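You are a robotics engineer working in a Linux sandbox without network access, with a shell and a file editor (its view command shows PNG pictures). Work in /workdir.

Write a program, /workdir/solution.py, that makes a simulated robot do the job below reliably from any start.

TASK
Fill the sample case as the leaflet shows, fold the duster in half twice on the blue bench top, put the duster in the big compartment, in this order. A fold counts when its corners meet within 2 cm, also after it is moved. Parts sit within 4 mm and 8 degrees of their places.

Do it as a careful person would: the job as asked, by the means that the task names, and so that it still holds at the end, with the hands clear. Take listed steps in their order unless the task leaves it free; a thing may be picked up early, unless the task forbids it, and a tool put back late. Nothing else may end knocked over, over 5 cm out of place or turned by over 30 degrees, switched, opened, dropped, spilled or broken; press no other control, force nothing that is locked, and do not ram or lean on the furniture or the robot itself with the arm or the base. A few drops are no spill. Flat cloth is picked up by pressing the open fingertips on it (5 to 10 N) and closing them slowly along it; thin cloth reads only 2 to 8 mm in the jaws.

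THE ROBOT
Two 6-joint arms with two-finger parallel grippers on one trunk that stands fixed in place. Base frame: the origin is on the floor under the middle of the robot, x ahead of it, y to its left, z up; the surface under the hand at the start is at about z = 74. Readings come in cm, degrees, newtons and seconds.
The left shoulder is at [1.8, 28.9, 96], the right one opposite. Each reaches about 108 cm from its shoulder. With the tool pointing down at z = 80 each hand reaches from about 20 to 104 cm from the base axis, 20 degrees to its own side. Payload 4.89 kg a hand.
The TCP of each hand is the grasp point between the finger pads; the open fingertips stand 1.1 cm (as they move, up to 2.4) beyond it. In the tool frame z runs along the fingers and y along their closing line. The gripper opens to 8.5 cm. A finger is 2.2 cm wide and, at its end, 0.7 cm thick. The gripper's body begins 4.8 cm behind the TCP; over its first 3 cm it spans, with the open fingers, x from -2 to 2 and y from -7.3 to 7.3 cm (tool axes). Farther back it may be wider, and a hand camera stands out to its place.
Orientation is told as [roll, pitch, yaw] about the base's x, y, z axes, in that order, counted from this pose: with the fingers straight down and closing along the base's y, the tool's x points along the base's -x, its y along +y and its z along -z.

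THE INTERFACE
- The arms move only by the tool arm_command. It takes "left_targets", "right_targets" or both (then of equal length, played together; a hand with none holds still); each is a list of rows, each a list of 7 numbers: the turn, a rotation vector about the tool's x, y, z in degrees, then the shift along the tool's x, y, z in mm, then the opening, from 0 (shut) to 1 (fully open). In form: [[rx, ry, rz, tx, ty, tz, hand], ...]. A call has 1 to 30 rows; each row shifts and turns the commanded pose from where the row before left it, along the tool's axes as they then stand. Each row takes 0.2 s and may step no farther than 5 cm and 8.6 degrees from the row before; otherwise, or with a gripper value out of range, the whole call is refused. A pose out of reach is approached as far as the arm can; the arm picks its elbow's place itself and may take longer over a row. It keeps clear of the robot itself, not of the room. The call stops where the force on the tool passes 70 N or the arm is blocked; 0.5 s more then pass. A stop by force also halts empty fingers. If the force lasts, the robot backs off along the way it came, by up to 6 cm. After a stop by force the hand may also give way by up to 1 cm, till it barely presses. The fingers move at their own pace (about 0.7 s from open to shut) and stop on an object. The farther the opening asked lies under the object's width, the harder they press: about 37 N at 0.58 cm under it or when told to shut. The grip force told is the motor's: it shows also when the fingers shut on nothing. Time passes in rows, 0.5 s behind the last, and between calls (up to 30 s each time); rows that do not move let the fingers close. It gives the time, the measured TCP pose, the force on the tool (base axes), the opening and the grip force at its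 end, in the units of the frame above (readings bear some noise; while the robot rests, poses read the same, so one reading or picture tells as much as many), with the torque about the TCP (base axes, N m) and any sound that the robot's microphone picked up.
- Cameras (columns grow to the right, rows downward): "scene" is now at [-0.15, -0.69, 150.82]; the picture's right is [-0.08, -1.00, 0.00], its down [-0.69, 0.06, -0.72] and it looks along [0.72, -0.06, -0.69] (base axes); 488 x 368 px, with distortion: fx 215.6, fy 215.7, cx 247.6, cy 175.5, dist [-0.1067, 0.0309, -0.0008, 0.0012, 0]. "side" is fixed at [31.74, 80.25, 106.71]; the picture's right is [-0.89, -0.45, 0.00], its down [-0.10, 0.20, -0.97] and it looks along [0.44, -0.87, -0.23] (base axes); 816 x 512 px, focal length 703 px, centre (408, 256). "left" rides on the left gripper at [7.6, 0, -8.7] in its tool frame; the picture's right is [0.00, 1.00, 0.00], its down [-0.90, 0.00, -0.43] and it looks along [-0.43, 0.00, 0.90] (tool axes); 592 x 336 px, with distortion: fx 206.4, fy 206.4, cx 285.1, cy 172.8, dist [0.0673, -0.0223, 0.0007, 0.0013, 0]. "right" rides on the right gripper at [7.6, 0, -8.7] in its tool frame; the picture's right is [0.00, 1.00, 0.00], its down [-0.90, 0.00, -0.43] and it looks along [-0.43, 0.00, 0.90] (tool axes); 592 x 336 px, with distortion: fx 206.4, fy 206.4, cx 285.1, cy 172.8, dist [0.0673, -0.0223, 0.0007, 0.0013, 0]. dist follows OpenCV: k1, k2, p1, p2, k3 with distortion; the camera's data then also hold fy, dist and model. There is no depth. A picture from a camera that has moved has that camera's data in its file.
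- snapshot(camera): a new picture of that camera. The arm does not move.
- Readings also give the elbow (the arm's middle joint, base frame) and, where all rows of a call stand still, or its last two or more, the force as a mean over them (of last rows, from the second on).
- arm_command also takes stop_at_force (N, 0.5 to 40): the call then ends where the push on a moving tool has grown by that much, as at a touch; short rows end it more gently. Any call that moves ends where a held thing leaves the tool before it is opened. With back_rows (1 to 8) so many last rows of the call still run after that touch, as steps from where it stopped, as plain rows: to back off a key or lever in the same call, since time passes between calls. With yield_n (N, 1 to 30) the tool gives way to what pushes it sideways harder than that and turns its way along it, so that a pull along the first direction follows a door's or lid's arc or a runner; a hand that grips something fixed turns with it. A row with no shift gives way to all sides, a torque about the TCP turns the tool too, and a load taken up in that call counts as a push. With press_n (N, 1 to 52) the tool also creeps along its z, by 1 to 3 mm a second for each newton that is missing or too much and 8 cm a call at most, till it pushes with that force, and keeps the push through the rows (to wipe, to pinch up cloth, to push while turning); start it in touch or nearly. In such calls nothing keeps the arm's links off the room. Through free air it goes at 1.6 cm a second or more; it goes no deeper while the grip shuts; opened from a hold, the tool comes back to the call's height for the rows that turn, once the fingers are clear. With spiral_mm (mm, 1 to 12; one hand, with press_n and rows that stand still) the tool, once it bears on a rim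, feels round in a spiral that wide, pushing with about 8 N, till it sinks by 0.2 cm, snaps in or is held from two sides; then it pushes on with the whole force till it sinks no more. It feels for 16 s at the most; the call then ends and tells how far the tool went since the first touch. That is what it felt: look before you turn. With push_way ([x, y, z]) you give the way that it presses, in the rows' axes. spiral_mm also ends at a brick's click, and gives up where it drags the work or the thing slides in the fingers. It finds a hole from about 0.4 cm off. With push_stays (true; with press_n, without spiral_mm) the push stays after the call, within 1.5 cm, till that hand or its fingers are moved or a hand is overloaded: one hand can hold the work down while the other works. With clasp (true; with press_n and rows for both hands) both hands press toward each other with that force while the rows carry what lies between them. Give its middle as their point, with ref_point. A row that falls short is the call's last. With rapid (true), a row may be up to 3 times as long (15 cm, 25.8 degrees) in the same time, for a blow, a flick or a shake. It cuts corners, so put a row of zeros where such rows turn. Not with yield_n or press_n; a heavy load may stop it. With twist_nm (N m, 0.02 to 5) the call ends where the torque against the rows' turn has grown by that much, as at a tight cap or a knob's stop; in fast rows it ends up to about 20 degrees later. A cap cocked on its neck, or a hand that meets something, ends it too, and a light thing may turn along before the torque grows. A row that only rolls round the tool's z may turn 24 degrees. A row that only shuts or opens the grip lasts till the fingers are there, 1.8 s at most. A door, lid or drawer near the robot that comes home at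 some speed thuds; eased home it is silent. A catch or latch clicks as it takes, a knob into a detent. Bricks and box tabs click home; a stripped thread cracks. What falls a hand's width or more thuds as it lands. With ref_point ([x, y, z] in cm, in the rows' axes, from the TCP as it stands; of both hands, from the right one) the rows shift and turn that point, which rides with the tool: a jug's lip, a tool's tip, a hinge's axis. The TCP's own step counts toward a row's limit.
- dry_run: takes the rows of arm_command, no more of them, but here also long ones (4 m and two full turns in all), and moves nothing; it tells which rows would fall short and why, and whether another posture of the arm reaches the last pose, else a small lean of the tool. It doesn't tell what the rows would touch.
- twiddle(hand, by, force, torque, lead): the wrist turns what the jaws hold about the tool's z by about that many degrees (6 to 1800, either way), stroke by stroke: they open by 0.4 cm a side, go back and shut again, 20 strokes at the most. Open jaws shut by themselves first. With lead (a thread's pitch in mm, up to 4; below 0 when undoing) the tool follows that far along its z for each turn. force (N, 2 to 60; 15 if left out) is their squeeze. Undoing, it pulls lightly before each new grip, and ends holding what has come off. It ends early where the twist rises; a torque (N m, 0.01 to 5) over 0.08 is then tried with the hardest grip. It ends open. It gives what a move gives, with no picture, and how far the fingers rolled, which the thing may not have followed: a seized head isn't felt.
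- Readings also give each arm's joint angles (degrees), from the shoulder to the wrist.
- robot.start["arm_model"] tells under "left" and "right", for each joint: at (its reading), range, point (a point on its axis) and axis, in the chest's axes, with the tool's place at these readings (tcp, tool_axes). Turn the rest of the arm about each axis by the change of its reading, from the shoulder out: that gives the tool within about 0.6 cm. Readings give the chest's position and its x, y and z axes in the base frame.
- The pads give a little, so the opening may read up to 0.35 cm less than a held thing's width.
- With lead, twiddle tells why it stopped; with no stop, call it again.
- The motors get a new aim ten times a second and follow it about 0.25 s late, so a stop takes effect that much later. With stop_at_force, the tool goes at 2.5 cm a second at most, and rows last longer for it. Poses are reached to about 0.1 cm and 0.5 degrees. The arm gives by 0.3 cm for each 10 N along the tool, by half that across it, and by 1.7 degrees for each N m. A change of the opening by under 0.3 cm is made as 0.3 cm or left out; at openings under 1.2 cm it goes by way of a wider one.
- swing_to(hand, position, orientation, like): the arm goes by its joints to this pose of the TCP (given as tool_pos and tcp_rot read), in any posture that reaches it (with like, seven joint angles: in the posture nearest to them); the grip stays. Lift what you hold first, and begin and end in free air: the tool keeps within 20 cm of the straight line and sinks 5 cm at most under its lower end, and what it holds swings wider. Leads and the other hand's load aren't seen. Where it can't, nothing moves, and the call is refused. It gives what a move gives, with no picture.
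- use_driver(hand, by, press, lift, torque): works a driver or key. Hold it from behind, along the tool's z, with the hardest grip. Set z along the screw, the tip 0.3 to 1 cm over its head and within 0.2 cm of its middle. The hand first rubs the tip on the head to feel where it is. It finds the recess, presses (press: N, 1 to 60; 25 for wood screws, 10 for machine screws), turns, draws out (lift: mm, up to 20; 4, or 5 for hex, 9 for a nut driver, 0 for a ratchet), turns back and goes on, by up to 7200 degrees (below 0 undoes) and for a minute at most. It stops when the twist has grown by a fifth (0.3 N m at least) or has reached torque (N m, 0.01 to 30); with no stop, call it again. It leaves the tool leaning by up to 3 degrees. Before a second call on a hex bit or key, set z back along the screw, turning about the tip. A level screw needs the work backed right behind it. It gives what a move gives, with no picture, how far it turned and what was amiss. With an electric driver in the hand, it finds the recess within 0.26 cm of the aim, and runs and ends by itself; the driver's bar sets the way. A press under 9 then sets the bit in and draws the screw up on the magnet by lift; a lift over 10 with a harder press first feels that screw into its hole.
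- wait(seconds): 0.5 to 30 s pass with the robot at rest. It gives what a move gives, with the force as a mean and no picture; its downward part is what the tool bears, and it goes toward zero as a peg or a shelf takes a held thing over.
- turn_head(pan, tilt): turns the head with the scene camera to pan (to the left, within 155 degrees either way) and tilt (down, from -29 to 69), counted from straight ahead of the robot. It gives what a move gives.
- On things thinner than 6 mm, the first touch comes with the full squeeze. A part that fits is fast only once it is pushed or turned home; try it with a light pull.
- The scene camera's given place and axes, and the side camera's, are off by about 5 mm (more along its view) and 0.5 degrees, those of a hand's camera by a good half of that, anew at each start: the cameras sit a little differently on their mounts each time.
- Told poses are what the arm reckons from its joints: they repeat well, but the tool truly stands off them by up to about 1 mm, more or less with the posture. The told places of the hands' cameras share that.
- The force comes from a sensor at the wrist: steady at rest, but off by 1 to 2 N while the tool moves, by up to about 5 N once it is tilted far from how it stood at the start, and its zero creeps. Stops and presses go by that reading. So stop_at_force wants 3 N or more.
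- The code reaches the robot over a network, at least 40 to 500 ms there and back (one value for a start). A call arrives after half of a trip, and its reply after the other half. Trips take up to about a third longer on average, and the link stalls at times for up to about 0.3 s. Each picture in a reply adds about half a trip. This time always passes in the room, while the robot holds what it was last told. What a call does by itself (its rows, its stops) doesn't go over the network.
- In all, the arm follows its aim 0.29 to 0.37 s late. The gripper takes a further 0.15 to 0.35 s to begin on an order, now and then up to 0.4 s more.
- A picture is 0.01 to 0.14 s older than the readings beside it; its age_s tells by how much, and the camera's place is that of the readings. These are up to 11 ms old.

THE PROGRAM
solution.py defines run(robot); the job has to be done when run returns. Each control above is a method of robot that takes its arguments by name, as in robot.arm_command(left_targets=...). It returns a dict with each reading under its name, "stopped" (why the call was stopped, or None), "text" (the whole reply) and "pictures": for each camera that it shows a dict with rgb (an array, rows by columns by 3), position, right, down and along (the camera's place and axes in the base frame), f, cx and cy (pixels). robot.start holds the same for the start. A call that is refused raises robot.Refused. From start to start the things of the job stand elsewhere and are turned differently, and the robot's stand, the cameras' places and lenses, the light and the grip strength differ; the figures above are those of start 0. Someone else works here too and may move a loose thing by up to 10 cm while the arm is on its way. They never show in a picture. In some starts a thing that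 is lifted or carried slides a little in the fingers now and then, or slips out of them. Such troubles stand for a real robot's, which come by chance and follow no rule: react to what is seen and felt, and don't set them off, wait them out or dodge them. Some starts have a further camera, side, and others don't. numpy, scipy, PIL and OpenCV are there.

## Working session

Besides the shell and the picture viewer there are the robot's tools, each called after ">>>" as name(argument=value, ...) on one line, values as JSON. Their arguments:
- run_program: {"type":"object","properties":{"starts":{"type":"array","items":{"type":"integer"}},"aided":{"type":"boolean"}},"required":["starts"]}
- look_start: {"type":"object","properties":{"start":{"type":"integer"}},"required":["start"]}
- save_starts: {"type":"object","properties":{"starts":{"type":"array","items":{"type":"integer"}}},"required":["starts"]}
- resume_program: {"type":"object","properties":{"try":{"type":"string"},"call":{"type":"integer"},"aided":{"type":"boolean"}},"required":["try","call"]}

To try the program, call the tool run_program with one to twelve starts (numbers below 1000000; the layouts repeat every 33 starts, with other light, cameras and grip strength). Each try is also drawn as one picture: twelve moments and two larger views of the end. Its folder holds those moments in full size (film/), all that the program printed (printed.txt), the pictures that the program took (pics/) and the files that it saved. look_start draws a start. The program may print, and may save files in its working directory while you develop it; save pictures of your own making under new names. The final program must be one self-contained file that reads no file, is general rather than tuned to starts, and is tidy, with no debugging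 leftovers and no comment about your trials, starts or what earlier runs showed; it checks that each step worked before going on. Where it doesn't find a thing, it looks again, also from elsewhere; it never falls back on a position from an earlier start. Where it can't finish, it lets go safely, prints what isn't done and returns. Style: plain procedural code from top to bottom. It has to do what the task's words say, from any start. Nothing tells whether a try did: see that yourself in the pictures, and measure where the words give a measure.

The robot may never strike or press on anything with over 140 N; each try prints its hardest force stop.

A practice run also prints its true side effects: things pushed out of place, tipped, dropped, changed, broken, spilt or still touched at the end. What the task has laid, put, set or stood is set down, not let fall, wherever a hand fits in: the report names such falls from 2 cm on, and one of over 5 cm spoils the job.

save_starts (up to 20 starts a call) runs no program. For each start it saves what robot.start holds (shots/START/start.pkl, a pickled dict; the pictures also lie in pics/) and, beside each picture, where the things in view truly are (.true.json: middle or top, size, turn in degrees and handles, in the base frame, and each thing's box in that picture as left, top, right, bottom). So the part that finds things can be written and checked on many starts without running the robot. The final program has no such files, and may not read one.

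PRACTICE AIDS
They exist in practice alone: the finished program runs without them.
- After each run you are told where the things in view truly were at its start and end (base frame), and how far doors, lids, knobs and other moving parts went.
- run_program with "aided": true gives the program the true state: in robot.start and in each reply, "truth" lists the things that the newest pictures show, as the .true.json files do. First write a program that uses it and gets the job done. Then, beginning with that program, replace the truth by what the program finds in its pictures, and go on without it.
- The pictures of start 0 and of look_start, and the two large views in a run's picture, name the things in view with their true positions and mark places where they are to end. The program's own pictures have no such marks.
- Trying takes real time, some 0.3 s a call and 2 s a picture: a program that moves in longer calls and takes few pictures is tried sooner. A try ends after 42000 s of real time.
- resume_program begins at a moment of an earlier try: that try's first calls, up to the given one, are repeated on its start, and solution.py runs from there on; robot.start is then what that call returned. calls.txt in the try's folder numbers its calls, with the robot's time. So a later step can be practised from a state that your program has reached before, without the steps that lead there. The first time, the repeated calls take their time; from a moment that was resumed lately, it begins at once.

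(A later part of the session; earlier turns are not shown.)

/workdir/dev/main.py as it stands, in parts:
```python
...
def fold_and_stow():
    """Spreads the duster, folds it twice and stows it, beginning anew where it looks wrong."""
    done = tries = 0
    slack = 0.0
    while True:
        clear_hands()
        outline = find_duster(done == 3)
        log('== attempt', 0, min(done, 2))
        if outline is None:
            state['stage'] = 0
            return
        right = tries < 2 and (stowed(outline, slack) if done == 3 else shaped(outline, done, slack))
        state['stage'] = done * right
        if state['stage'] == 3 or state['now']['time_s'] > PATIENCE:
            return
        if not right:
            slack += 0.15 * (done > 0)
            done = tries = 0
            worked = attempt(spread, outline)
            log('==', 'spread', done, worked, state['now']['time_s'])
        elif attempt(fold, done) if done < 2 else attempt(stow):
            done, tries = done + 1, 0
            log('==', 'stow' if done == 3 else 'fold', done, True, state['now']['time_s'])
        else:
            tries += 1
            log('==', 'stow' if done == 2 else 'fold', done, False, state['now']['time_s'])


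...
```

```bash
cd /workdir && sed -i "s/state\['stage'\] = done \* right/state['stage'] = done if right else 0/" dev/main.py && python3 tl.py $(ls runs | grep ^020) | cut -c1-700; cat runs/020_start102/printed.txt | tail; grep -c TROUBLE runs/020_*/log.txt
```

```text
020_start100 STOP 9 (right hand): the held thing left the tool L284 L286 [right -14.26 front 58.0 ] L291 
  A0/0 box[20.82,14.49]0.72 p#295(0.18) e7.0 e4.4 e3.9 e1.5 e-0.3 d3.1 t#311(0.22) e1.8 e1.4 e0.2 R322 d3.6 t#326(0.18) e2.2 e-0.2 R335 spread 0 True 524.8 L339 
  A0/0 box[29.37,29.26]0.87 L341 edge[59.45,-33.01,4.06]28.84 slid L347 edge[55.59,-33.06,-1.44]27.83 t#350(0.22,0.18) below fold 1 True 584.5 L365 
  A0/1 box[30.25,14.85]0.95 fit [30.25, 14.67, 14.66] [0.81, 0.32, 29.0, 28.8, 29.1, 28.7] 0.2 L367 edge[68.56,-49.62,89.0]15.66 slid L373 edge[60.59,-33.42,1.3]14.82 slid L379 edge[54.56,-25.96,-3.18]14.75 t#382(0.3,0.33) below fold 2 True 662.4 L397 
  A0/2 box[15.01,14.95]0.97 fit [15.01, 14.95, 14.72] [0.89, 0.61, 1.0, 0.91, 0.36, 1.03] 0.5 L401 edge[60.66,-25.63,-5.22]15.05 slid L407 edge[55.28,-26.31,0.0]15.0 t#410(0.52,0.52) stow 3 True 725.2 L419 
  A0/2 box[15.64,15.37]0.97 fit [15.64, 15.35, 15.26] [0.81, 0.32, 1.04, 0.45, 0.32, 0.9] 0.5
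020_start101 L250 L252 [left 8.09 front 62.85 ] L257 
  A0/0 box[19.69,11.85]0.73 p#261(0.31) side e1.1 e-0.7 d2.2 t#271(0.16) e-8.6 e0.6 R282 d5.8 t#286(0.27) e-0.1 R293 spread 0 True 479.2 L297 
  A0/0 box[29.57,29.38]0.57 p#301(0.23) side e10.8 e2.6 e0.2 d3.5 t#313(0.2) e-0.8 R320 d2.9 t#324(0.2) STOP 7 (left hand): the held thing left the tool ! spread 0 False 550.2 R332 L335 
  A0/0 box[19.01,16.01]0.67 p#339(0.43) side e7.3 e0.6 d4.0 t#349(0.94) e1.3 e0.6 R358 d3.8 t#362(0.31) e2.4 e-0.9 R371 spread 0 True 647.8 L375 
  A0/0 box[29.42,26.6]0.97 L377 edge[64.18,28.06,0.54]28.65 slid L383 edge[60.77,26.87,-0.38]27.74 t#386(0.16,0.2) below fold 1 True 704.2 L401 
  A0/1 box[30.35,14.91]0.96 fit [30.35, 14.78, 14.43] [28.86, 29.1, 0.36, 1.43, 28.55, 29.41] 1.0 L403 edge[72.44,41.91,-88.18]16.1 slid L409 edge[65.38,27.3,-1.75]15.08 slid L415 edge[59.74,19.71,3.46]14.75 t#418(0.31,0.27) below fold 2 True 784.2 L433 
  A0/2 box[15.3,14.95]0.96 fit [15.3, 14.95, 14.78] [0.32, 1.55, 0.89, 1.0, 0.58, 0.7] 1.2 L439 edge[65.52,20.23,2.39]15.33 slid L445 edge[60.01,20.21,0.6]15.26 t#448(0.47,0.47) stow 3 True 851.9 L457 
  A0/2 box[16.14,15.48]0.94 fit [16.14, 14.7, 15.48] [0.22, 1.3, 0.54, 0.9, 0.4, 0.82] 0.8
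020_start102 L275 L277 [right -2.75 front 58.05 ] L282 
  A0/0 box[18.24,15.29]0.79 p#286(0.41) e-8.3 e0.8 d4.3 t#298(0.24) e-9.8 e0.2 R309 d7.9 t#313(0.51) e-17.2 e3.0 e-0.1 spread 0 False 584.3 R327 L331 
  A0/0 box[32.22,9.69]0.62 p#335(0.35) e3.5 e2.2 e2.6 e2.0 e0.0 d3.4 t#351(0.19) e-10.6 e-2.0 spread 0 False 654.5 R363 L367 
  A0/0 box[37.8,11.38]0.59 p#371(0.49) e6.8 e2.4 e1.7 e0.5 d3.9 t#385(0.32) e-9.7 e0.1 R396 d3.5 t#400(0.49) STOP 11 (left hand): the held thing left the tool ! spread 0 False 749.7 R407 L410 
  A0/0 box[17.91,14.25]0.7 p#414(1.05) e10.2 e4.6 e4.1 e1.1 e2.0 e0.7 d4.1 t#432(0.24) e-3.2 e2.8 e0.2 R445 d3.4 t#449(0.27) STOP 11 (right hand): the held thing left the tool ! spread 0 False 842.8 R456 L459 
  A0/0 box[22.32,15.72]0.82 p#463(0.24) e0.1 d3.3 t#471(0.81) e-5.6 e2.6 e1.1 e0.2 R486 d3.2 t#490(0.27) e0.1 R497 spread 0 True 933.7 L501 
  A0/0 box[29.25,28.96]0.73 L503 edge[64.39,-30.35,27.88]28.29 slid L509 edge[63.81,-28.2,25.71]27.53 slid L515 edge[62.94,-27.4,21.56]27.53 slid L521 edge[62.85,-27.0,20.7]27.26 slid L527 edge[62.99,-27.09,21.06]27.63 slid L533 edge[63.08,-26.91,20.34]27.81 slid L539 edge[62.97,-26.58,18.72]27.45 slid fold 0 False 1032.4 L546 
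  A0/0 box[28.31,28.23]0.59 p#550(0.27) side e8.4 e3.0 e1.2 e-0.7 d2.5 t#564(0.24) e4.9 e2.3 e-0.5 R575 d3.3 t#579(0.19) e3.1 e-0.5 R588 spread 0 True 1117.0 L592 
  A0/0 box[29.51,26.6]0.96 L594 edge[59.3,-22.55,1.2]28.23 slid L600 edge[55.77,-21.51,-3.19]27.82 t#603(0.24,0.19) below fold 1 True 1171.9
020_start105 L233 L235 [left 16.83 front 58.0 ] L240 
  A0/0 box[20.93,11.66]0.7 p#244(0.28) e8.6 e6.4 e0.1 d3.6 t#256(0.2) e1.2 e0.3 R265 d3.8 t#269(0.2) e2.2 e-0.4 R278 spread 0 True 456.7 L282 
  A0/0 box[29.27,28.92]0.8 L284 edge[59.53,36.61,3.86]28.99 slid L290 edge[56.34,35.91,0.34]28.43 t#293(0.25,0.25) below fold 1 True 511.3 L308 
  A0/1 box[30.24,14.9]0.95 fit [30.24, 14.79, 14.55] [0.51, 0.22, 28.82, 29.0, 28.9, 28.91] 0.4 L310 edge[67.88,50.61,-89.73]15.48 slid L316 edge[60.56,36.09,-1.43]14.93 slid L322 edge[54.88,28.39,3.73]14.78 t#325(0.28,0.31) below fold 2 True 587.7 L340 
  A0/2 box[15.25,15.13]0.97 fit [15.13, 15.05, 15.05] [0.36, 0.1, 0.45, 0.0, 0.1, 0.36] 0.5 L346 edge[61.21,28.16,3.88]15.09 slid L352 edge[55.13,28.87,0.55]15.01 t#355(0.53,0.53) stow 3 True 655.0 L364 
  A0/2 box[15.87,15.37]0.97 fit [15.87, 15.2, 15.36] [0.22, 0.28, 0.36, 0.2, 0.45, 0.1] 0.5
020_start110 L261 L263 [right -9.08 front 57.9 ] L268 
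  A0/0 box[20.04,11.59]0.74 p#272(0.32) e2.6 e1.4 e0.3 d3.3 t#284(0.19) e1.9 e0.9 e-0.0 R295 d3.4 t#299(0.19) e3.7 e-0.4 R308 spread 0 True 545.6 L312 
  A0/0 box[29.85,29.42]0.97 L314 edge[58.87,-28.09,-2.38]28.56 slid L320 edge[55.32,-27.98,-0.56]27.74 t#323(0.19,0.19) below fold 1 True 603.9 L337 
  A0/1 box[29.89,14.86]0.97 fit [29.89, 14.73, 14.67] [29.41, 29.4, 0.4, 0.6, 29.4, 29.4] 0.2 L339 edge[68.32,-13.57,-88.73]14.72 slid L345 edge[59.91,-27.15,-3.35]14.81 slid L351 edge[54.75,-21.08,-1.6]14.73 t#354(0.29,0.24) below fold 2 True 683.0 L368 
  A0/2 box[15.27,14.97]0.96 fit [15.27, 14.93, 14.93] [0.61, 0.63, 0.73, 0.51, 0.32, 0.1] 0.5 L372 edge[61.27,-22.94,4.84]15.45 slid L378 edge[54.76,-20.82,0.0]15.43 t#381(0.48,0.48) stow 3 True 744.4 L390 
  A0/2 box[16.02,15.25]0.96 fit [16.02, 15.05, 15.25] [0.63, 0.51, 0.61, 0.54, 0.1, 0.1] 0.5
020_start112 L232 L234 [right -10.0 front 57.85 ] L239 
  A0/0 box[19.54,12.97]0.71 p#243(0.17) e10.1 e1.6 e1.7 e0.9 d4.1 t#257(0.17) e1.6 e1.4 e0.8 R268 d4.3 t#272(0.21) e1.3 e0.5 R281 spread 0 True 499.7 L285 
  A0/0 box[29.82,29.06]0.86 L287 edge[59.11,-28.12,2.21]28.84 slid L293 edge[55.7,-28.9,-0.11]27.89 t#296(0.21,0.17) below fold 1 True 554.8 L311 
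  A0/1 box[30.05,14.87]0.96 fit [30.05, 14.65, 14.58] [29.01, 29.02, 0.3, 0.42, 29.31, 28.72] 0.6 L313 edge[67.59,-14.74,-87.72]14.75 slid L319 edge[59.86,-28.29,-2.25]14.78 slid L325 edge[54.48,-22.0,-2.15]14.74 t#328(0.24,0.28) below fold 2 True 633.8 L343 
  A0/2 box[15.27,15.09]0.96 fit [15.27, 15.09, 14.84] [0.22, 0.5, 0.2, 0.4, 0.41, 0.36] 1.1 L347 edge[61.29,-23.7,4.89]15.47 slid L353 edge[54.81,-21.93,-0.44]15.44 t#356(0.53,0.49) stow 3 True 695.8 L365 
  A0/2 box[16.08,15.0]0.96 fit [16.08, 14.76, 15.0] [0.32, 0.42, 0.14, 0.14, 0.28, 0.45] 1.3
020_start113 L400 L402 [right 1.42 front 58.1 ] L407 
  A0/0 box[20.84,14.56]0.72 p#411(0.68) e1.7 e0.1 d3.4 t#421(0.21) e-11.7 e-3.1 spread 0 False 641.3 R433 L437 
  A0/0 box[30.09,11.06]0.77 p#441(0.25) e12.9 e2.0 e0.8 d4.3 t#453(0.21) e1.9 e1.3 e1.5 e1.3 e0.9 e-0.1 R470 d3.2 t#474(0.15) e3.1 e0.0 R483 spread 0 True 735.2 L487 
  A0/0 box[29.67,26.59]0.93 L489 edge[59.46,-16.38,-3.38]28.48 slid L495 edge[55.65,-17.54,1.79]28.03 t#498(0.15,0.25) below fold 1 True 787.1 L512 
  A0/1 box[30.02,14.84]0.97 fit [30.02, 14.57, 14.58] [0.61, 1.03, 27.8, 29.31, 28.4, 28.71] 1.9 L514 edge[69.76,-32.05,88.66]15.51 slid L520 edge[60.43,-17.62,1.41]14.81 slid L526 edge[55.31,-10.43,-2.31]14.77 t#529(0.29,0.29) below fold 2 True 853.6 L544 
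  A0/2 box[15.28,15.15]0.97 fit [15.15, 15.14, 15.05] [0.3, 0.28, 0.63, 0.5, 0.36, 0.8] 1.3 L550 edge[60.61,-9.68,-3.42]15.29 slid L556 edge[55.0,-10.52,-0.52]15.25 t#559(0.51,0.47) stow 3 True 920.6 L568 
  A0/2 box[15.77,15.54]0.96 fit [15.77, 15.49, 15.01] [0.22, 0.2, 0.36, 0.32, 0.14, 0.54] 1.2
020_start114 L261 L263 [right -14.96 front 58.05 ] L268 
  A0/0 box[18.39,13.73]0.68 p#272(0.25) e6.5 e2.6 e1.0 e-0.2 d3.2 t#286(0.25) e1.2 e1.3 e0.4 R297 d4.2 t#301(0.21) e3.1 e-0.1 R310 spread 0 True 582.8 L314 
  A0/0 box[30.16,27.15]0.89 L316 edge[59.37,-31.45,-3.7]28.88 slid L322 edge[56.25,-34.45,5.13]28.14 slid L328 edge[55.38,-34.15,1.9]27.4 t#331(0.25,0.21) below fold 1 True 656.1 L344 
  A0/1 box[29.95,14.84]0.97 fit [29.95, 14.56, 14.67] [0.67, 0.0, 28.7, 29.31, 29.31, 28.7] 0.3 L346 edge[69.32,-49.09,88.28]15.09 slid L352 edge[60.37,-34.4,2.05]14.69 slid L358 edge[54.91,-26.75,-2.95]14.77 t#361(0.29,0.29) below fold 2 True 734.7 L376 
  A0/2 box[15.24,15.08]0.97 fit [15.08, 15.24, 14.96] [0.85, 0.41, 0.45, 0.8, 0.41, 0.3] 0.7 L380 edge[60.61,-26.18,-5.27]15.12 slid L386 edge[55.0,-27.07,0.0]15.0 t#389(0.47,0.47) stow 3 True 796.2 L398 
  A0/2 box[15.95,14.96]0.94 fit [15.95, 13.88, 14.96] [0.92, 0.0, 0.5, 0.63, 0.63, 0.5] 0.6
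020_start118 L279 L281 [right -10.63 front 57.95 ] L286 
  A0/0 box[20.72,14.46]0.72 p#290(0.49) e-0.1 d3.4 t#298(0.23) e-3.8 e2.1 e0.6 R311 d3.5 t#315(0.26) e3.4 e0.1 R324 spread 0 True 547.0 L328 
  A0/0 box[29.66,29.23]0.87 L330 edge[60.62,-32.4,11.59]28.58 slid L336 edge[55.76,-30.1,0.82]28.14 t#339(0.2,0.23) below fold 1 True 606.4 L353 
  A0/1 box[30.37,14.85]0.96 fit [30.37, 14.76, 14.43] [0.85, 0.51, 29.01, 28.81, 28.7, 29.1] 1.3 L355 edge[68.8,-15.33,-90.0]15.6 slid L361 edge[59.9,-29.36,-2.55]14.8 slid L367 edge[54.58,-22.66,-1.54]14.75 t#370(0.33,1.25) below fold 2 True 682.3 L385 
  A0/2 box[15.16,15.1]0.96 fit [15.16, 15.1, 14.68] [0.51, 0.58, 0.89, 0.2, 0.42, 0.32] 1.5 L389 edge[61.53,-23.39,2.01]15.13 slid L395 edge[54.88,-22.57,0.0]15.12 t#398(0.49,0.56) stow 3 True 743.1 L407 
  A0/2 box[15.84,15.25]0.97 fit [15.84, 15.25, 14.9] [0.32, 0.45, 0.81, 0.22, 0.5, 0.5] 0.9
020_start121 L222 L224 [right -10.39 front 57.95 ] L229 
  A0/0 box[19.51,13.46]0.68 p#233(0.27) e2.3 e0.9 d4.2 t#243(0.35) e-3.3 e1.0 e0.6 R256 d4.1 t#260(0.27) e-2.9 e-0.1 R271 spread 0 True 473.5 L275 
  A0/0 box[26.59,24.79]0.65 p#279(0.27) side e7.3 e3.1 e-1.1 e2.9 e1.2 e0.4 d3.6 t#299(0.2) e-1.8 e3.9 e-1.2 e4.0 e-2.2 e4.0 e-0.8 R324 d2.7 t#328(0.2) e-0.0 R335 spread 0 True 604.2 L339 
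  A0/0 box[27.9,25.99]0.82 p#343(0.51) side e6.6 e4.2 e2.5 e0.9 d4.1 t#357(0.23) e2.3 e1.2 e0.6 R368 d4.0 t#372(0.2) e3.1 e-0.5 R381 spread 0 True 693.6 L385 
  A0/0 box[29.98,29.64]0.96 L387 edge[58.9,-28.72,-1.5]28.74 slid L393 edge[55.47,-29.3,0.86]28.23 t#396(0.2,0.2) below below fold 0 False 753.8 R412 L416 
  A0/0 box[30.57,14.88]0.95 p#420(0.23) side e9.6 e5.9 e1.1 e0.0 d3.4 t#434(0.2) e3.5 e1.9 e0.9 R445 d4.2 t#449(0.23) e2.0 e-0.2 R458 spread 0 True 856.9 L462 
  A0/0 box[27.62,25.99]0.91 p#466(0.39) side e10.3 e3.1 e1.0 e-0.2 d3.1 t#480(0.27) e1.2 e-0.1 R489 d4.5 t#493(0.35) e3.2 e-0.1 R502 spread 0 True 948.9 L506 
  A0/0 box[29.71,29.56]0.96 L508 edge[58.93,-28.89,0.81]28.46 slid L514 edge[55.51,-29.55,0.84]27.04 t#517(0.74,0.27) below fold 1 True 1008.3 L531 
  A0/1 box[29.85,14.69]0.97 fit [29.85, 14.42, 14.53] [28.61, 28.1, 0.6, 0.81, 28.01, 28.7] 0.8 L533 edge[68.61,-44.02,89.24]14.43 slid L539 edge[60.09,-29.91,1.66]14.61 slid L545 edge[54.64,-22.18,-2.89]14.54 t#548(0.27,0.27) below fold 2 True 1083.5 L563 
  A0/2 box[15.15,15.11]0.97 fit [15.15, 15.02, 14.9] [0.36, 0.67, 0.28, 0.76, 0.1, 0.41] 1.0 L567 edge[60.93,-22.11,-0.79]15.24 slid L573 edge[55.04,-22.41,-0.79]15.13 t#576(0.43,0.43) stow 3 True 1145.8 L585 
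  A0/2 box[15.83,15.38]0.97 fit [15.83, 15.33, 15.32] [0.3, 0.76, 0.22, 0.71, 0.28, 0.54] 1.1
020_start122 L258 L260 [right 5.6 front 58.1 ] L265 
  A0/0 box[18.76,11.78]0.74 p#269(0.36) e-1.9 e2.3 e0.8 d3.9 t#283(0.32) e-15.4 e-1.0 spread 0 False 463.8 R295 L299 
  A0/0 box[21.41,15.07]0.67 p#303(0.28) e-0.2 d3.1 t#311(0.32) e-6.2 e2.5 e0.7 R324 d4.4 t#328(0.16) STOP 10 (left hand): the held thing left the tool ! spread 0 False 546.0 R335 L338 
  A0/0 box[22.37,15.92]0.72 p#342(0.2) side e10.6 e4.4 e2.9 e1.3 e-0.2 d3.2 t#358(0.2) e2.0 e0.2 R367 d3.6 t#371(0.16) e2.7 e-0.1 R380 spread 0 True 635.8 L384 
  A0/0 box[29.08,25.36]0.89 L386 edge[60.7,-12.21,-8.83]28.72 slid L392 edge[56.2,-13.47,1.54]28.35 t#395(0.2,0.2) below fold 1 True 688.7 L410 
  A0/1 box[29.89,14.79]0.96 fit [29.89, 14.53, 14.53] [0.85, 0.42, 29.11, 29.12, 29.43, 28.8] 0.2 L412 edge[68.25,-28.01,89.47]15.25 slid L418 edge[60.11,-13.68,2.46]14.73 slid L424 edge[54.96,-6.27,-3.03]14.62 t#427(0.28,0.28) below fold 2 True 759.4 L442 
  A0/2 box[15.09,14.94]0.98 fit [15.09, 14.91, 14.74] [0.45, 0.67, 0.22, 0.76, 0.61, 0.51] 0.6 L448 edge[60.95,-5.62,-1.64]14.98 slid L454 edge[55.06,-6.42,-0.55]15.03 t#457(0.44,0.44) stow 3 True 824.9 L466 
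  A0/2 box[15.87,15.0]0.95 fit [15.87, 14.42, 14.87] [0.14, 0.61, 0.14, 0.61, 0.2, 0.5] 0.8
020_start125 STOP 1 (right hand): the held thing left the tool L291 L293 [right -6.88 front 62.95 ] L298 
  A0/0 box[19.28,12.76]0.78 p#302(0.44) e-8.2 e1.8 e0.8 d4.3 t#316(0.2) e-9.0 e0.2 R327 d18.9 t#331(0.0) spread 0 False 674.2 R337 L340 
  A0/0 box[24.05,14.86]0.68 p#344(0.36) e11.8 e3.0 e-0.4 d2.9 t#356(0.24) e1.1 e0.9 e0.9 e0.2 R369 d3.7 t#373(0.24) e1.4 e0.2 R382 spread 0 True 791.5 L386 
  A0/0 box[29.49,29.42]0.9 L388 edge[63.54,-25.89,-1.72]29.01 slid L394 edge[60.25,-25.89,-0.54]28.17 t#397(0.2,0.2) below fold 1 True 852.6 L412 
  A0/1 box[30.13,14.72]0.97 fit [30.13, 14.5, 14.54] [0.63, 1.02, 29.31, 28.5, 29.5, 28.31] 1.0 L414 edge[73.08,-40.3,89.25]15.18 slid L420 edge[64.91,-26.46,2.62]14.66 slid L426 edge[59.6,-18.42,-4.06]14.73 t#429(0.28,0.32) below fold 2 True 935.7 L444 
  A0/2 box[15.27,14.96]0.96 fit [15.27, 14.88, 14.88] [0.81, 0.5, 0.0, 1.26, 0.81, 0.5] 1.0 L450 edge[65.05,-18.95,1.47]15.21 slid L456 edge[60.0,-19.08,0.81]15.22 t#459(0.56,0.48) stow 3 True 1010.0 L468 
  A0/2 box[16.03,15.31]0.95 fit [16.03, 15.23, 15.0] [0.85, 0.32, 0.22, 1.33, 1.02, 0.5] 1.0
runs/020_start100/log.txt:0
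runs/020_start101/log.txt:0
runs/020_start102/log.txt:0
runs/020_start105/log.txt:0
runs/020_start110/log.txt:0
runs/020_start112/log.txt:0
runs/020_start113/log.txt:0
runs/020_start114/log.txt:0
runs/020_start118/log.txt:0
runs/020_start121/log.txt:0
runs/020_start122/log.txt:0
runs/020_start125/log.txt:0
```

```bash
cd /workdir && tail -40 runs/020_start102/log.txt | cut -c1-330; grep "left over" runs/020_*/log.txt; grep "^final" runs/020_*/log.txt
```

```text
head #572 t 1087.0 real 7443  ([[54.9, -21.8, 74.4], [76.3, -6.9, 82.0], [65.7, -26.7, 75.3], [75.2, -41.3, 74.1]], 0.53, 82.0)
   excess 18.17 -0.47
released #575 t 1092.5 real 7483 r [76.2, -39.8, 86.8, 89.6, 0.4, 25.4] F [-2.1, 0.7, -1.2] gap 4.51  ([[54.8, -21.9, 74.3], [76.3, -6.9, 81.9], [65.9, -26.0, 75.2], [75.6, -41.9, 74.2]], 0.59, 81.9)
head #576 t 1092.5 real 7486  ([[54.8, -21.9, 74.3], [76.3, -6.9, 81.9], [65.9, -26.0, 75.2], [75.6, -41.9, 74.2]], 0.59, 81.9)
   tail [54.28, -21.83] angle 78 inward -3 [25.4, 13.2] depth 3.27
scooped #578 t 1098.3 real 7531 r [57.7, -22.3, 77.8, 95.9, 59.3, 12.0] F [-0.1, -0.7, 0.9] gap 6.51  ([[55.1, -21.8, 75.7], [76.3, -6.9, 81.9], [65.9, -26.0, 75.2], [75.6, -41.9, 74.2]], 0.59, 81.9)
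taken #579 t 1101.8 real 7559 r [55.6, -22.4, 75.6, 95.9, 60.0, 12.0] F [2.4, -0.3, 8.9] gap 0.19  ([[54.9, -21.8, 76.0], [76.3, -6.9, 82.0], [65.6, -25.9, 75.1], [75.6, -41.9, 74.2]], 0.6, 82.0)
brought #581 t 1107.0 real 7616 l [52.0, -8.2, 106.7, -90.2, 0.3, -39.8] F [-0.1, 0.9, -0.6] gap 0.19 r [52.3, -35.3, 106.9, 90.2, -0.3, 40.0] F [-3.1, 1.2, -1.5] gap 0.19  ([[52.2, -35.2, 107.8], [52.1, -8.6, 107.0], [51.7, -8.2, 77.4], [52.5, -36.5, 78.8]], 0.13, 107.8)
   most 33
brought #582 t 1110.7 real 7651 l [80.9, -8.3, 81.7, -90.2, -0.3, -40.2] F [-0.3, 0.7, -0.7] gap 0.19 r [81.0, -35.2, 81.8, 90.0, 0.1, 40.3] F [-3.2, 0.5, -0.8] gap 0.19  ([[80.9, -35.1, 82.7], [81.0, -8.7, 81.9], [55.4, -8.8, 74.0], [57.0, -37.4, 74.0]], 0.83, 82.7)
head #583 t 1110.7 real 7654  ([[80.9, -35.2, 82.7], [80.9, -8.7, 81.9], [55.5, -8.8, 73.9], [57.0, -37.4, 73.9]], 0.84, 82.7)
   excess 23 3.09
brought #584 t 1112.5 real 7668 l [83.4, -8.2, 81.8, -90.1, -0.2, -40.2] F [-0.4, 0.8, -0.5] gap 0.19 r [83.4, -35.3, 81.8, 89.8, -0.2, 39.8] F [-4.0, -0.2, -1.3] gap 0.19  ([[83.4, -35.2, 82.7], [83.4, -8.6, 82.0], [58.4, -8.4, 74.9], [59.4, -37.0, 74.1]], 0.83, 82.7)
head #585 t 1112.5 real 7672  ([[83.3, -35.2, 82.7], [83.4, -8.6, 82.1], [58.4, -8.4, 74.9], [59.4, -37.0, 74.1]], 0.83, 82.7)
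   excess 25.32 -0.51
released #588 t 1117.0 real 7697 l [83.3, -3.1, 85.4, -89.8, -0.0, -39.9] F [-0.7, 0.4, -0.6] gap 4.48 r [83.4, -40.4, 85.5, 89.8, -0.2, 39.8] F [-3.1, 0.2, -1.5] gap 4.56  ([[80.6, -36.3, 74.3], [82.8, -7.8, 76.2], [58.4, -8.4, 74.9], [59.4, -37.0, 74.1]], 0.88, 76.2)
== spread 0 True 1117.0
look #592 t 1127.8 real 7717 r [72.1, -18.6, 106.6, -0.0, 0.0, -0.2] F [0.0, -0.6, -0.6] gap 8.53  ([[80.6, -36.3, 74.3], [82.8, -7.8, 76.2], [58.4, -8.4, 74.9], [59.4, -37.0, 74.1]], 0.88, 76.2)
== attempt 0 0
== box 0 [71.91, -22.65, 91.66] [29.51, 26.6] 0.96
look #594 t 1130.7 real 7723 r [47.9, -21.8, 97.4, 0.2, 35.1, 0.3] F [0.6, -0.3, 0.2] gap 8.53  ([[80.6, -36.3, 74.3], [82.8, -7.8, 76.2], [58.4, -8.4, 74.9], [59.4, -37.0, 74.1]], 0.88, 76.2)
   edge [59.3, -22.55, 1.2] 28.23
   overhangs [-0.31, -1.77]
slid #597 t 1138.2 real 7757 r [60.8, -28.4, 75.4, -0.1, 0.4, -0.0] F [1.5, 0.3, 3.7] gap 8.07  ([[76.4, -36.9, 74.3], [80.6, -8.7, 75.9], [56.3, -7.5, 74.3], [55.9, -36.3, 72.3]], 0.86, 75.9)
look #600 t 1141.6 real 7769 r [48.0, -21.8, 97.4, -0.1, 35.1, 0.0] F [0.6, -0.5, -0.3] gap 8.53  ([[76.4, -36.9, 74.3], [80.6, -8.7, 75.9], [56.3, -7.5, 74.4], [56.0, -36.2, 72.2]], 0.86, 75.9)
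   edge [55.77, -21.51, -3.19] 27.82
   overhangs [2.33, 3.53]
scooped #602 t 1148.5 real 7783 l [57.7, -9.2, 77.8, -101.4, 57.2, -24.0] F [-0.1, 0.8, 0.1] gap 6.48 r [57.7, -34.9, 77.8, 101.5, 57.0, 23.8] F [-0.6, 0.3, 0.9] gap 6.51  ([[76.4, -36.9, 74.3], [80.6, -8.7, 75.9], [56.8, -7.6, 75.5], [55.5, -36.0, 75.5]], 0.86, 75.9)
taken #603 t 1152.0 real 7805 l [55.6, -9.0, 75.5, -102.0, 57.6, -24.3] F [0.6, 1.1, 4.9] gap 0.24 r [55.6, -35.2, 75.3, 101.5, 57.1, 23.8] F [-1.8, -0.8, 1.5] gap 0.19  ([[75.8, -37.0, 74.3], [80.1, -8.6, 75.9], [56.1, -7.6, 75.2], [55.3, -35.4, 75.4]], 0.85, 75.9)
brought #605 t 1156.1 real 7842 l [52.0, -8.7, 106.2, -89.8, 0.3, -20.0] F [0.0, -0.3, 0.3] gap 0.19 r [51.9, -34.9, 106.2, 90.4, 0.3, 20.0] F [-2.8, 0.2, -1.6] gap 0.19  ([[50.5, -37.5, 77.1], [51.0, -8.2, 76.1], [52.1, -7.3, 105.7], [51.9, -35.1, 106.5]], 0.13, 106.5)
brought #606 t 1160.1 real 7882 l [81.9, -8.7, 87.1, -90.3, -0.3, -20.0] F [-1.0, -0.2, 0.3] gap 0.19 r [82.1, -35.0, 87.2, 89.8, 0.2, 20.1] F [-2.1, 0.7, -1.0] gap 0.19  ([[62.0, -37.4, 74.1], [61.3, -8.2, 74.2], [82.0, -7.3, 86.5], [82.0, -35.2, 87.5]], 0.72, 87.5)
brought #607 t 1162.6 real 7905 l [68.8, -8.6, 85.7, -93.0, 17.2, -20.5] F [-0.4, 1.5, -0.1] gap 0.19 r [68.8, -34.8, 85.7, 93.1, 17.0, 20.2] F [-2.4, 0.1, -0.1] gap 0.19  ([[62.0, -37.4, 74.1], [61.3, -8.2, 74.2], [69.0, -7.3, 85.2], [68.6, -35.1, 86.0]], 0.52, 86.0)
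below #609 t 1162.6 real 7920  ([[62.0, -37.4, 74.1], [61.3, -8.2, 74.2], [69.1, -7.3, 85.2], [68.7, -35.0, 86.0]], 0.51, 86.0)
   below ([61.0, -8.1], 88, 1.0) ([62.3, -37.4], 88, 1.0)
   insets [1.64, 2.64] [61.62, -22.75, 2.55]
brought #610 t 1166.6 real 7952 l [62.0, -9.7, 78.2, -92.8, 29.8, -19.6] F [0.2, 0.5, 0.2] gap 0.19 r [64.1, -35.7, 78.3, 97.8, 27.9, 22.1] F [-1.5, -0.4, 0.5] gap 0.19  ([[62.0, -37.4, 74.1], [61.2, -8.2, 74.2], [62.3, -8.4, 77.8], [63.9, -35.9, 78.5]], 0.51, 78.5)
opened #611 t 1169.7 real 7977 l [63.3, -9.7, 78.9, -92.8, 29.7, -19.6] F [-1.1, 1.5, 0.0] gap 3.0 r [65.4, -35.7, 78.9, 97.7, 27.8, 22.0] F [-2.4, 0.2, 0.4] gap 3.05  ([[62.0, -37.4, 74.1], [61.2, -8.2, 74.2], [63.5, -8.6, 78.1], [64.9, -34.8, 78.0]], 0.51, 78.1)
landed #612 t 1171.9 real 7990 l [58.5, -9.8, 79.7, -92.8, 29.8, -19.6] F [-0.3, 1.1, 0.4] gap 3.0 r [60.6, -35.8, 79.7, 97.7, 27.8, 22.0] F [-1.3, 0.0, 0.3] gap 3.05  ([[62.0, -37.4, 74.1], [61.2, -8.1, 74.1], [61.1, -8.1, 75.0], [62.1, -36.4, 74.6]], 0.51, 75.4)
== fold 1 True 1171.9
out of time
runs/020_start100/log.txt:left over [] 435.0 1422
runs/020_start101/log.txt:left over [] 389.9 1296
runs/020_start102/log.txt:left over [] 473.5 1523
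runs/020_start105/log.txt:left over [] 364.9 1193
runs/020_start110/log.txt:left over [] 455.1 1387
runs/020_start112/log.txt:left over [] 407.2 1342
runs/020_start113/log.txt:left over [] 582.5 1934
runs/020_start114/log.txt:left over [] 487.1 1542
runs/020_start118/log.txt:left over [] 460.5 1457
runs/020_start121/log.txt:left over [] 370.8 1176
runs/020_start122/log.txt:left over [] 398.9 1271
runs/020_start125/log.txt:left over [] 568.8 1844
runs/020_start100/log.txt:final [0.57, 0.86, 0.96, 0.78, 0.73, 0.84, 0.99, 0.87, 0.96, 0.66]
runs/020_start100/log.txt:final [0.57, 0.89, 0.95, 0.76, 0.73, 0.83, 1.0, 0.87, 0.97, 0.67]
runs/020_start101/log.txt:final [0.68, 0.82, 0.88, 0.78, 0.69, 0.84, 0.96, 0.65, 0.98, 0.78]
runs/020_start101/log.txt:final [0.67, 0.82, 0.87, 0.82, 0.7, 0.83, 0.92, 0.66, 0.98, 0.79]
runs/020_start102/log.txt:final [0.63, 0.91, 0.94, 0.8, 0.68, 0.67, 0.99, 0.71, 0.91, 0.68]
runs/020_start105/log.txt:final [0.54, 0.83, 0.88, 0.76, 0.64, 0.73, 1.0, 0.69, 0.96, 0.75]
runs/020_start105/log.txt:final [0.52, 0.81, 0.89, 0.74, 0.6, 0.72, 0.99, 0.66, 0.96, 0.74]
runs/020_start110/log.txt:final [0.54, 0.85, 0.87, 0.68, 0.65, 0.7, 1.0, 0.73, 0.97, 0.79]
runs/020_start110/log.txt:final [0.53, 0.83, 0.86, 0.74, 0.59, 0.66, 0.99, 0.71, 0.97, 0.77]
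runs/020_start112/log.txt:final [0.55, 0.84, 0.91, 0.76, 0.61, 0.69, 1.0, 0.68, 0.98, 0.74]
runs/020_start112/log.txt:final [0.55, 0.85, 0.93, 0.78, 0.64, 0.72, 0.99, 0.65, 0.97, 0.73]
runs/020_start113/log.txt:final [0.65, 0.92, 0.94, 0.84, 0.79, 0.76, 0.99, 0.69, 0.94, 0.7]
runs/020_start113/log.txt:final [0.67, 0.9, 0.95, 0.8, 0.73, 0.81, 1.0, 0.7, 0.93, 0.71]
runs/020_start114/log.txt:final [0.77, 0.92, 0.97, 0.79, 0.68, 0.79, 0.99, 0.63, 0.91, 0.74]
runs/020_start114/log.txt:final [0.78, 0.93, 0.96, 0.79, 0.69, 0.76, 1.0, 0.64, 0.91, 0.72]
runs/020_start118/log.txt:final [0.57, 0.83, 0.82, 0.76, 0.61, 0.71, 1.0, 0.74, 0.98, 0.75]
runs/020_start118/log.txt:final [0.52, 0.82, 0.92, 0.77, 0.63, 0.72, 1.0, 0.7, 0.99, 0.74]
runs/020_start121/log.txt:final [0.63, 0.85, 0.93, 0.79, 0.73, 0.81, 1.0, 0.82, 0.97, 0.69]
runs/020_start121/log.txt:final [0.59, 0.84, 0.94, 0.81, 0.7, 0.83, 0.99, 0.81, 0.97, 0.69]
runs/020_start122/log.txt:final [0.79, 0.89, 0.97, 0.82, 0.75, 0.76, 0.99, 0.69, 0.96, 0.68]
runs/020_start122/log.txt:final [0.78, 0.86, 0.96, 0.84, 0.78, 0.81, 0.99, 0.45, 0.95, 0.77]
runs/020_start125/log.txt:final [0.64, 0.9, 0.93, 0.78, 0.64, 0.76, 0.99, 0.71, 0.94, 0.72]
runs/020_start125/log.txt:final [0.64, 0.9, 0.92, 0.8, 0.61, 0.66, 1.0, 0.65, 0.95, 0.72]
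```

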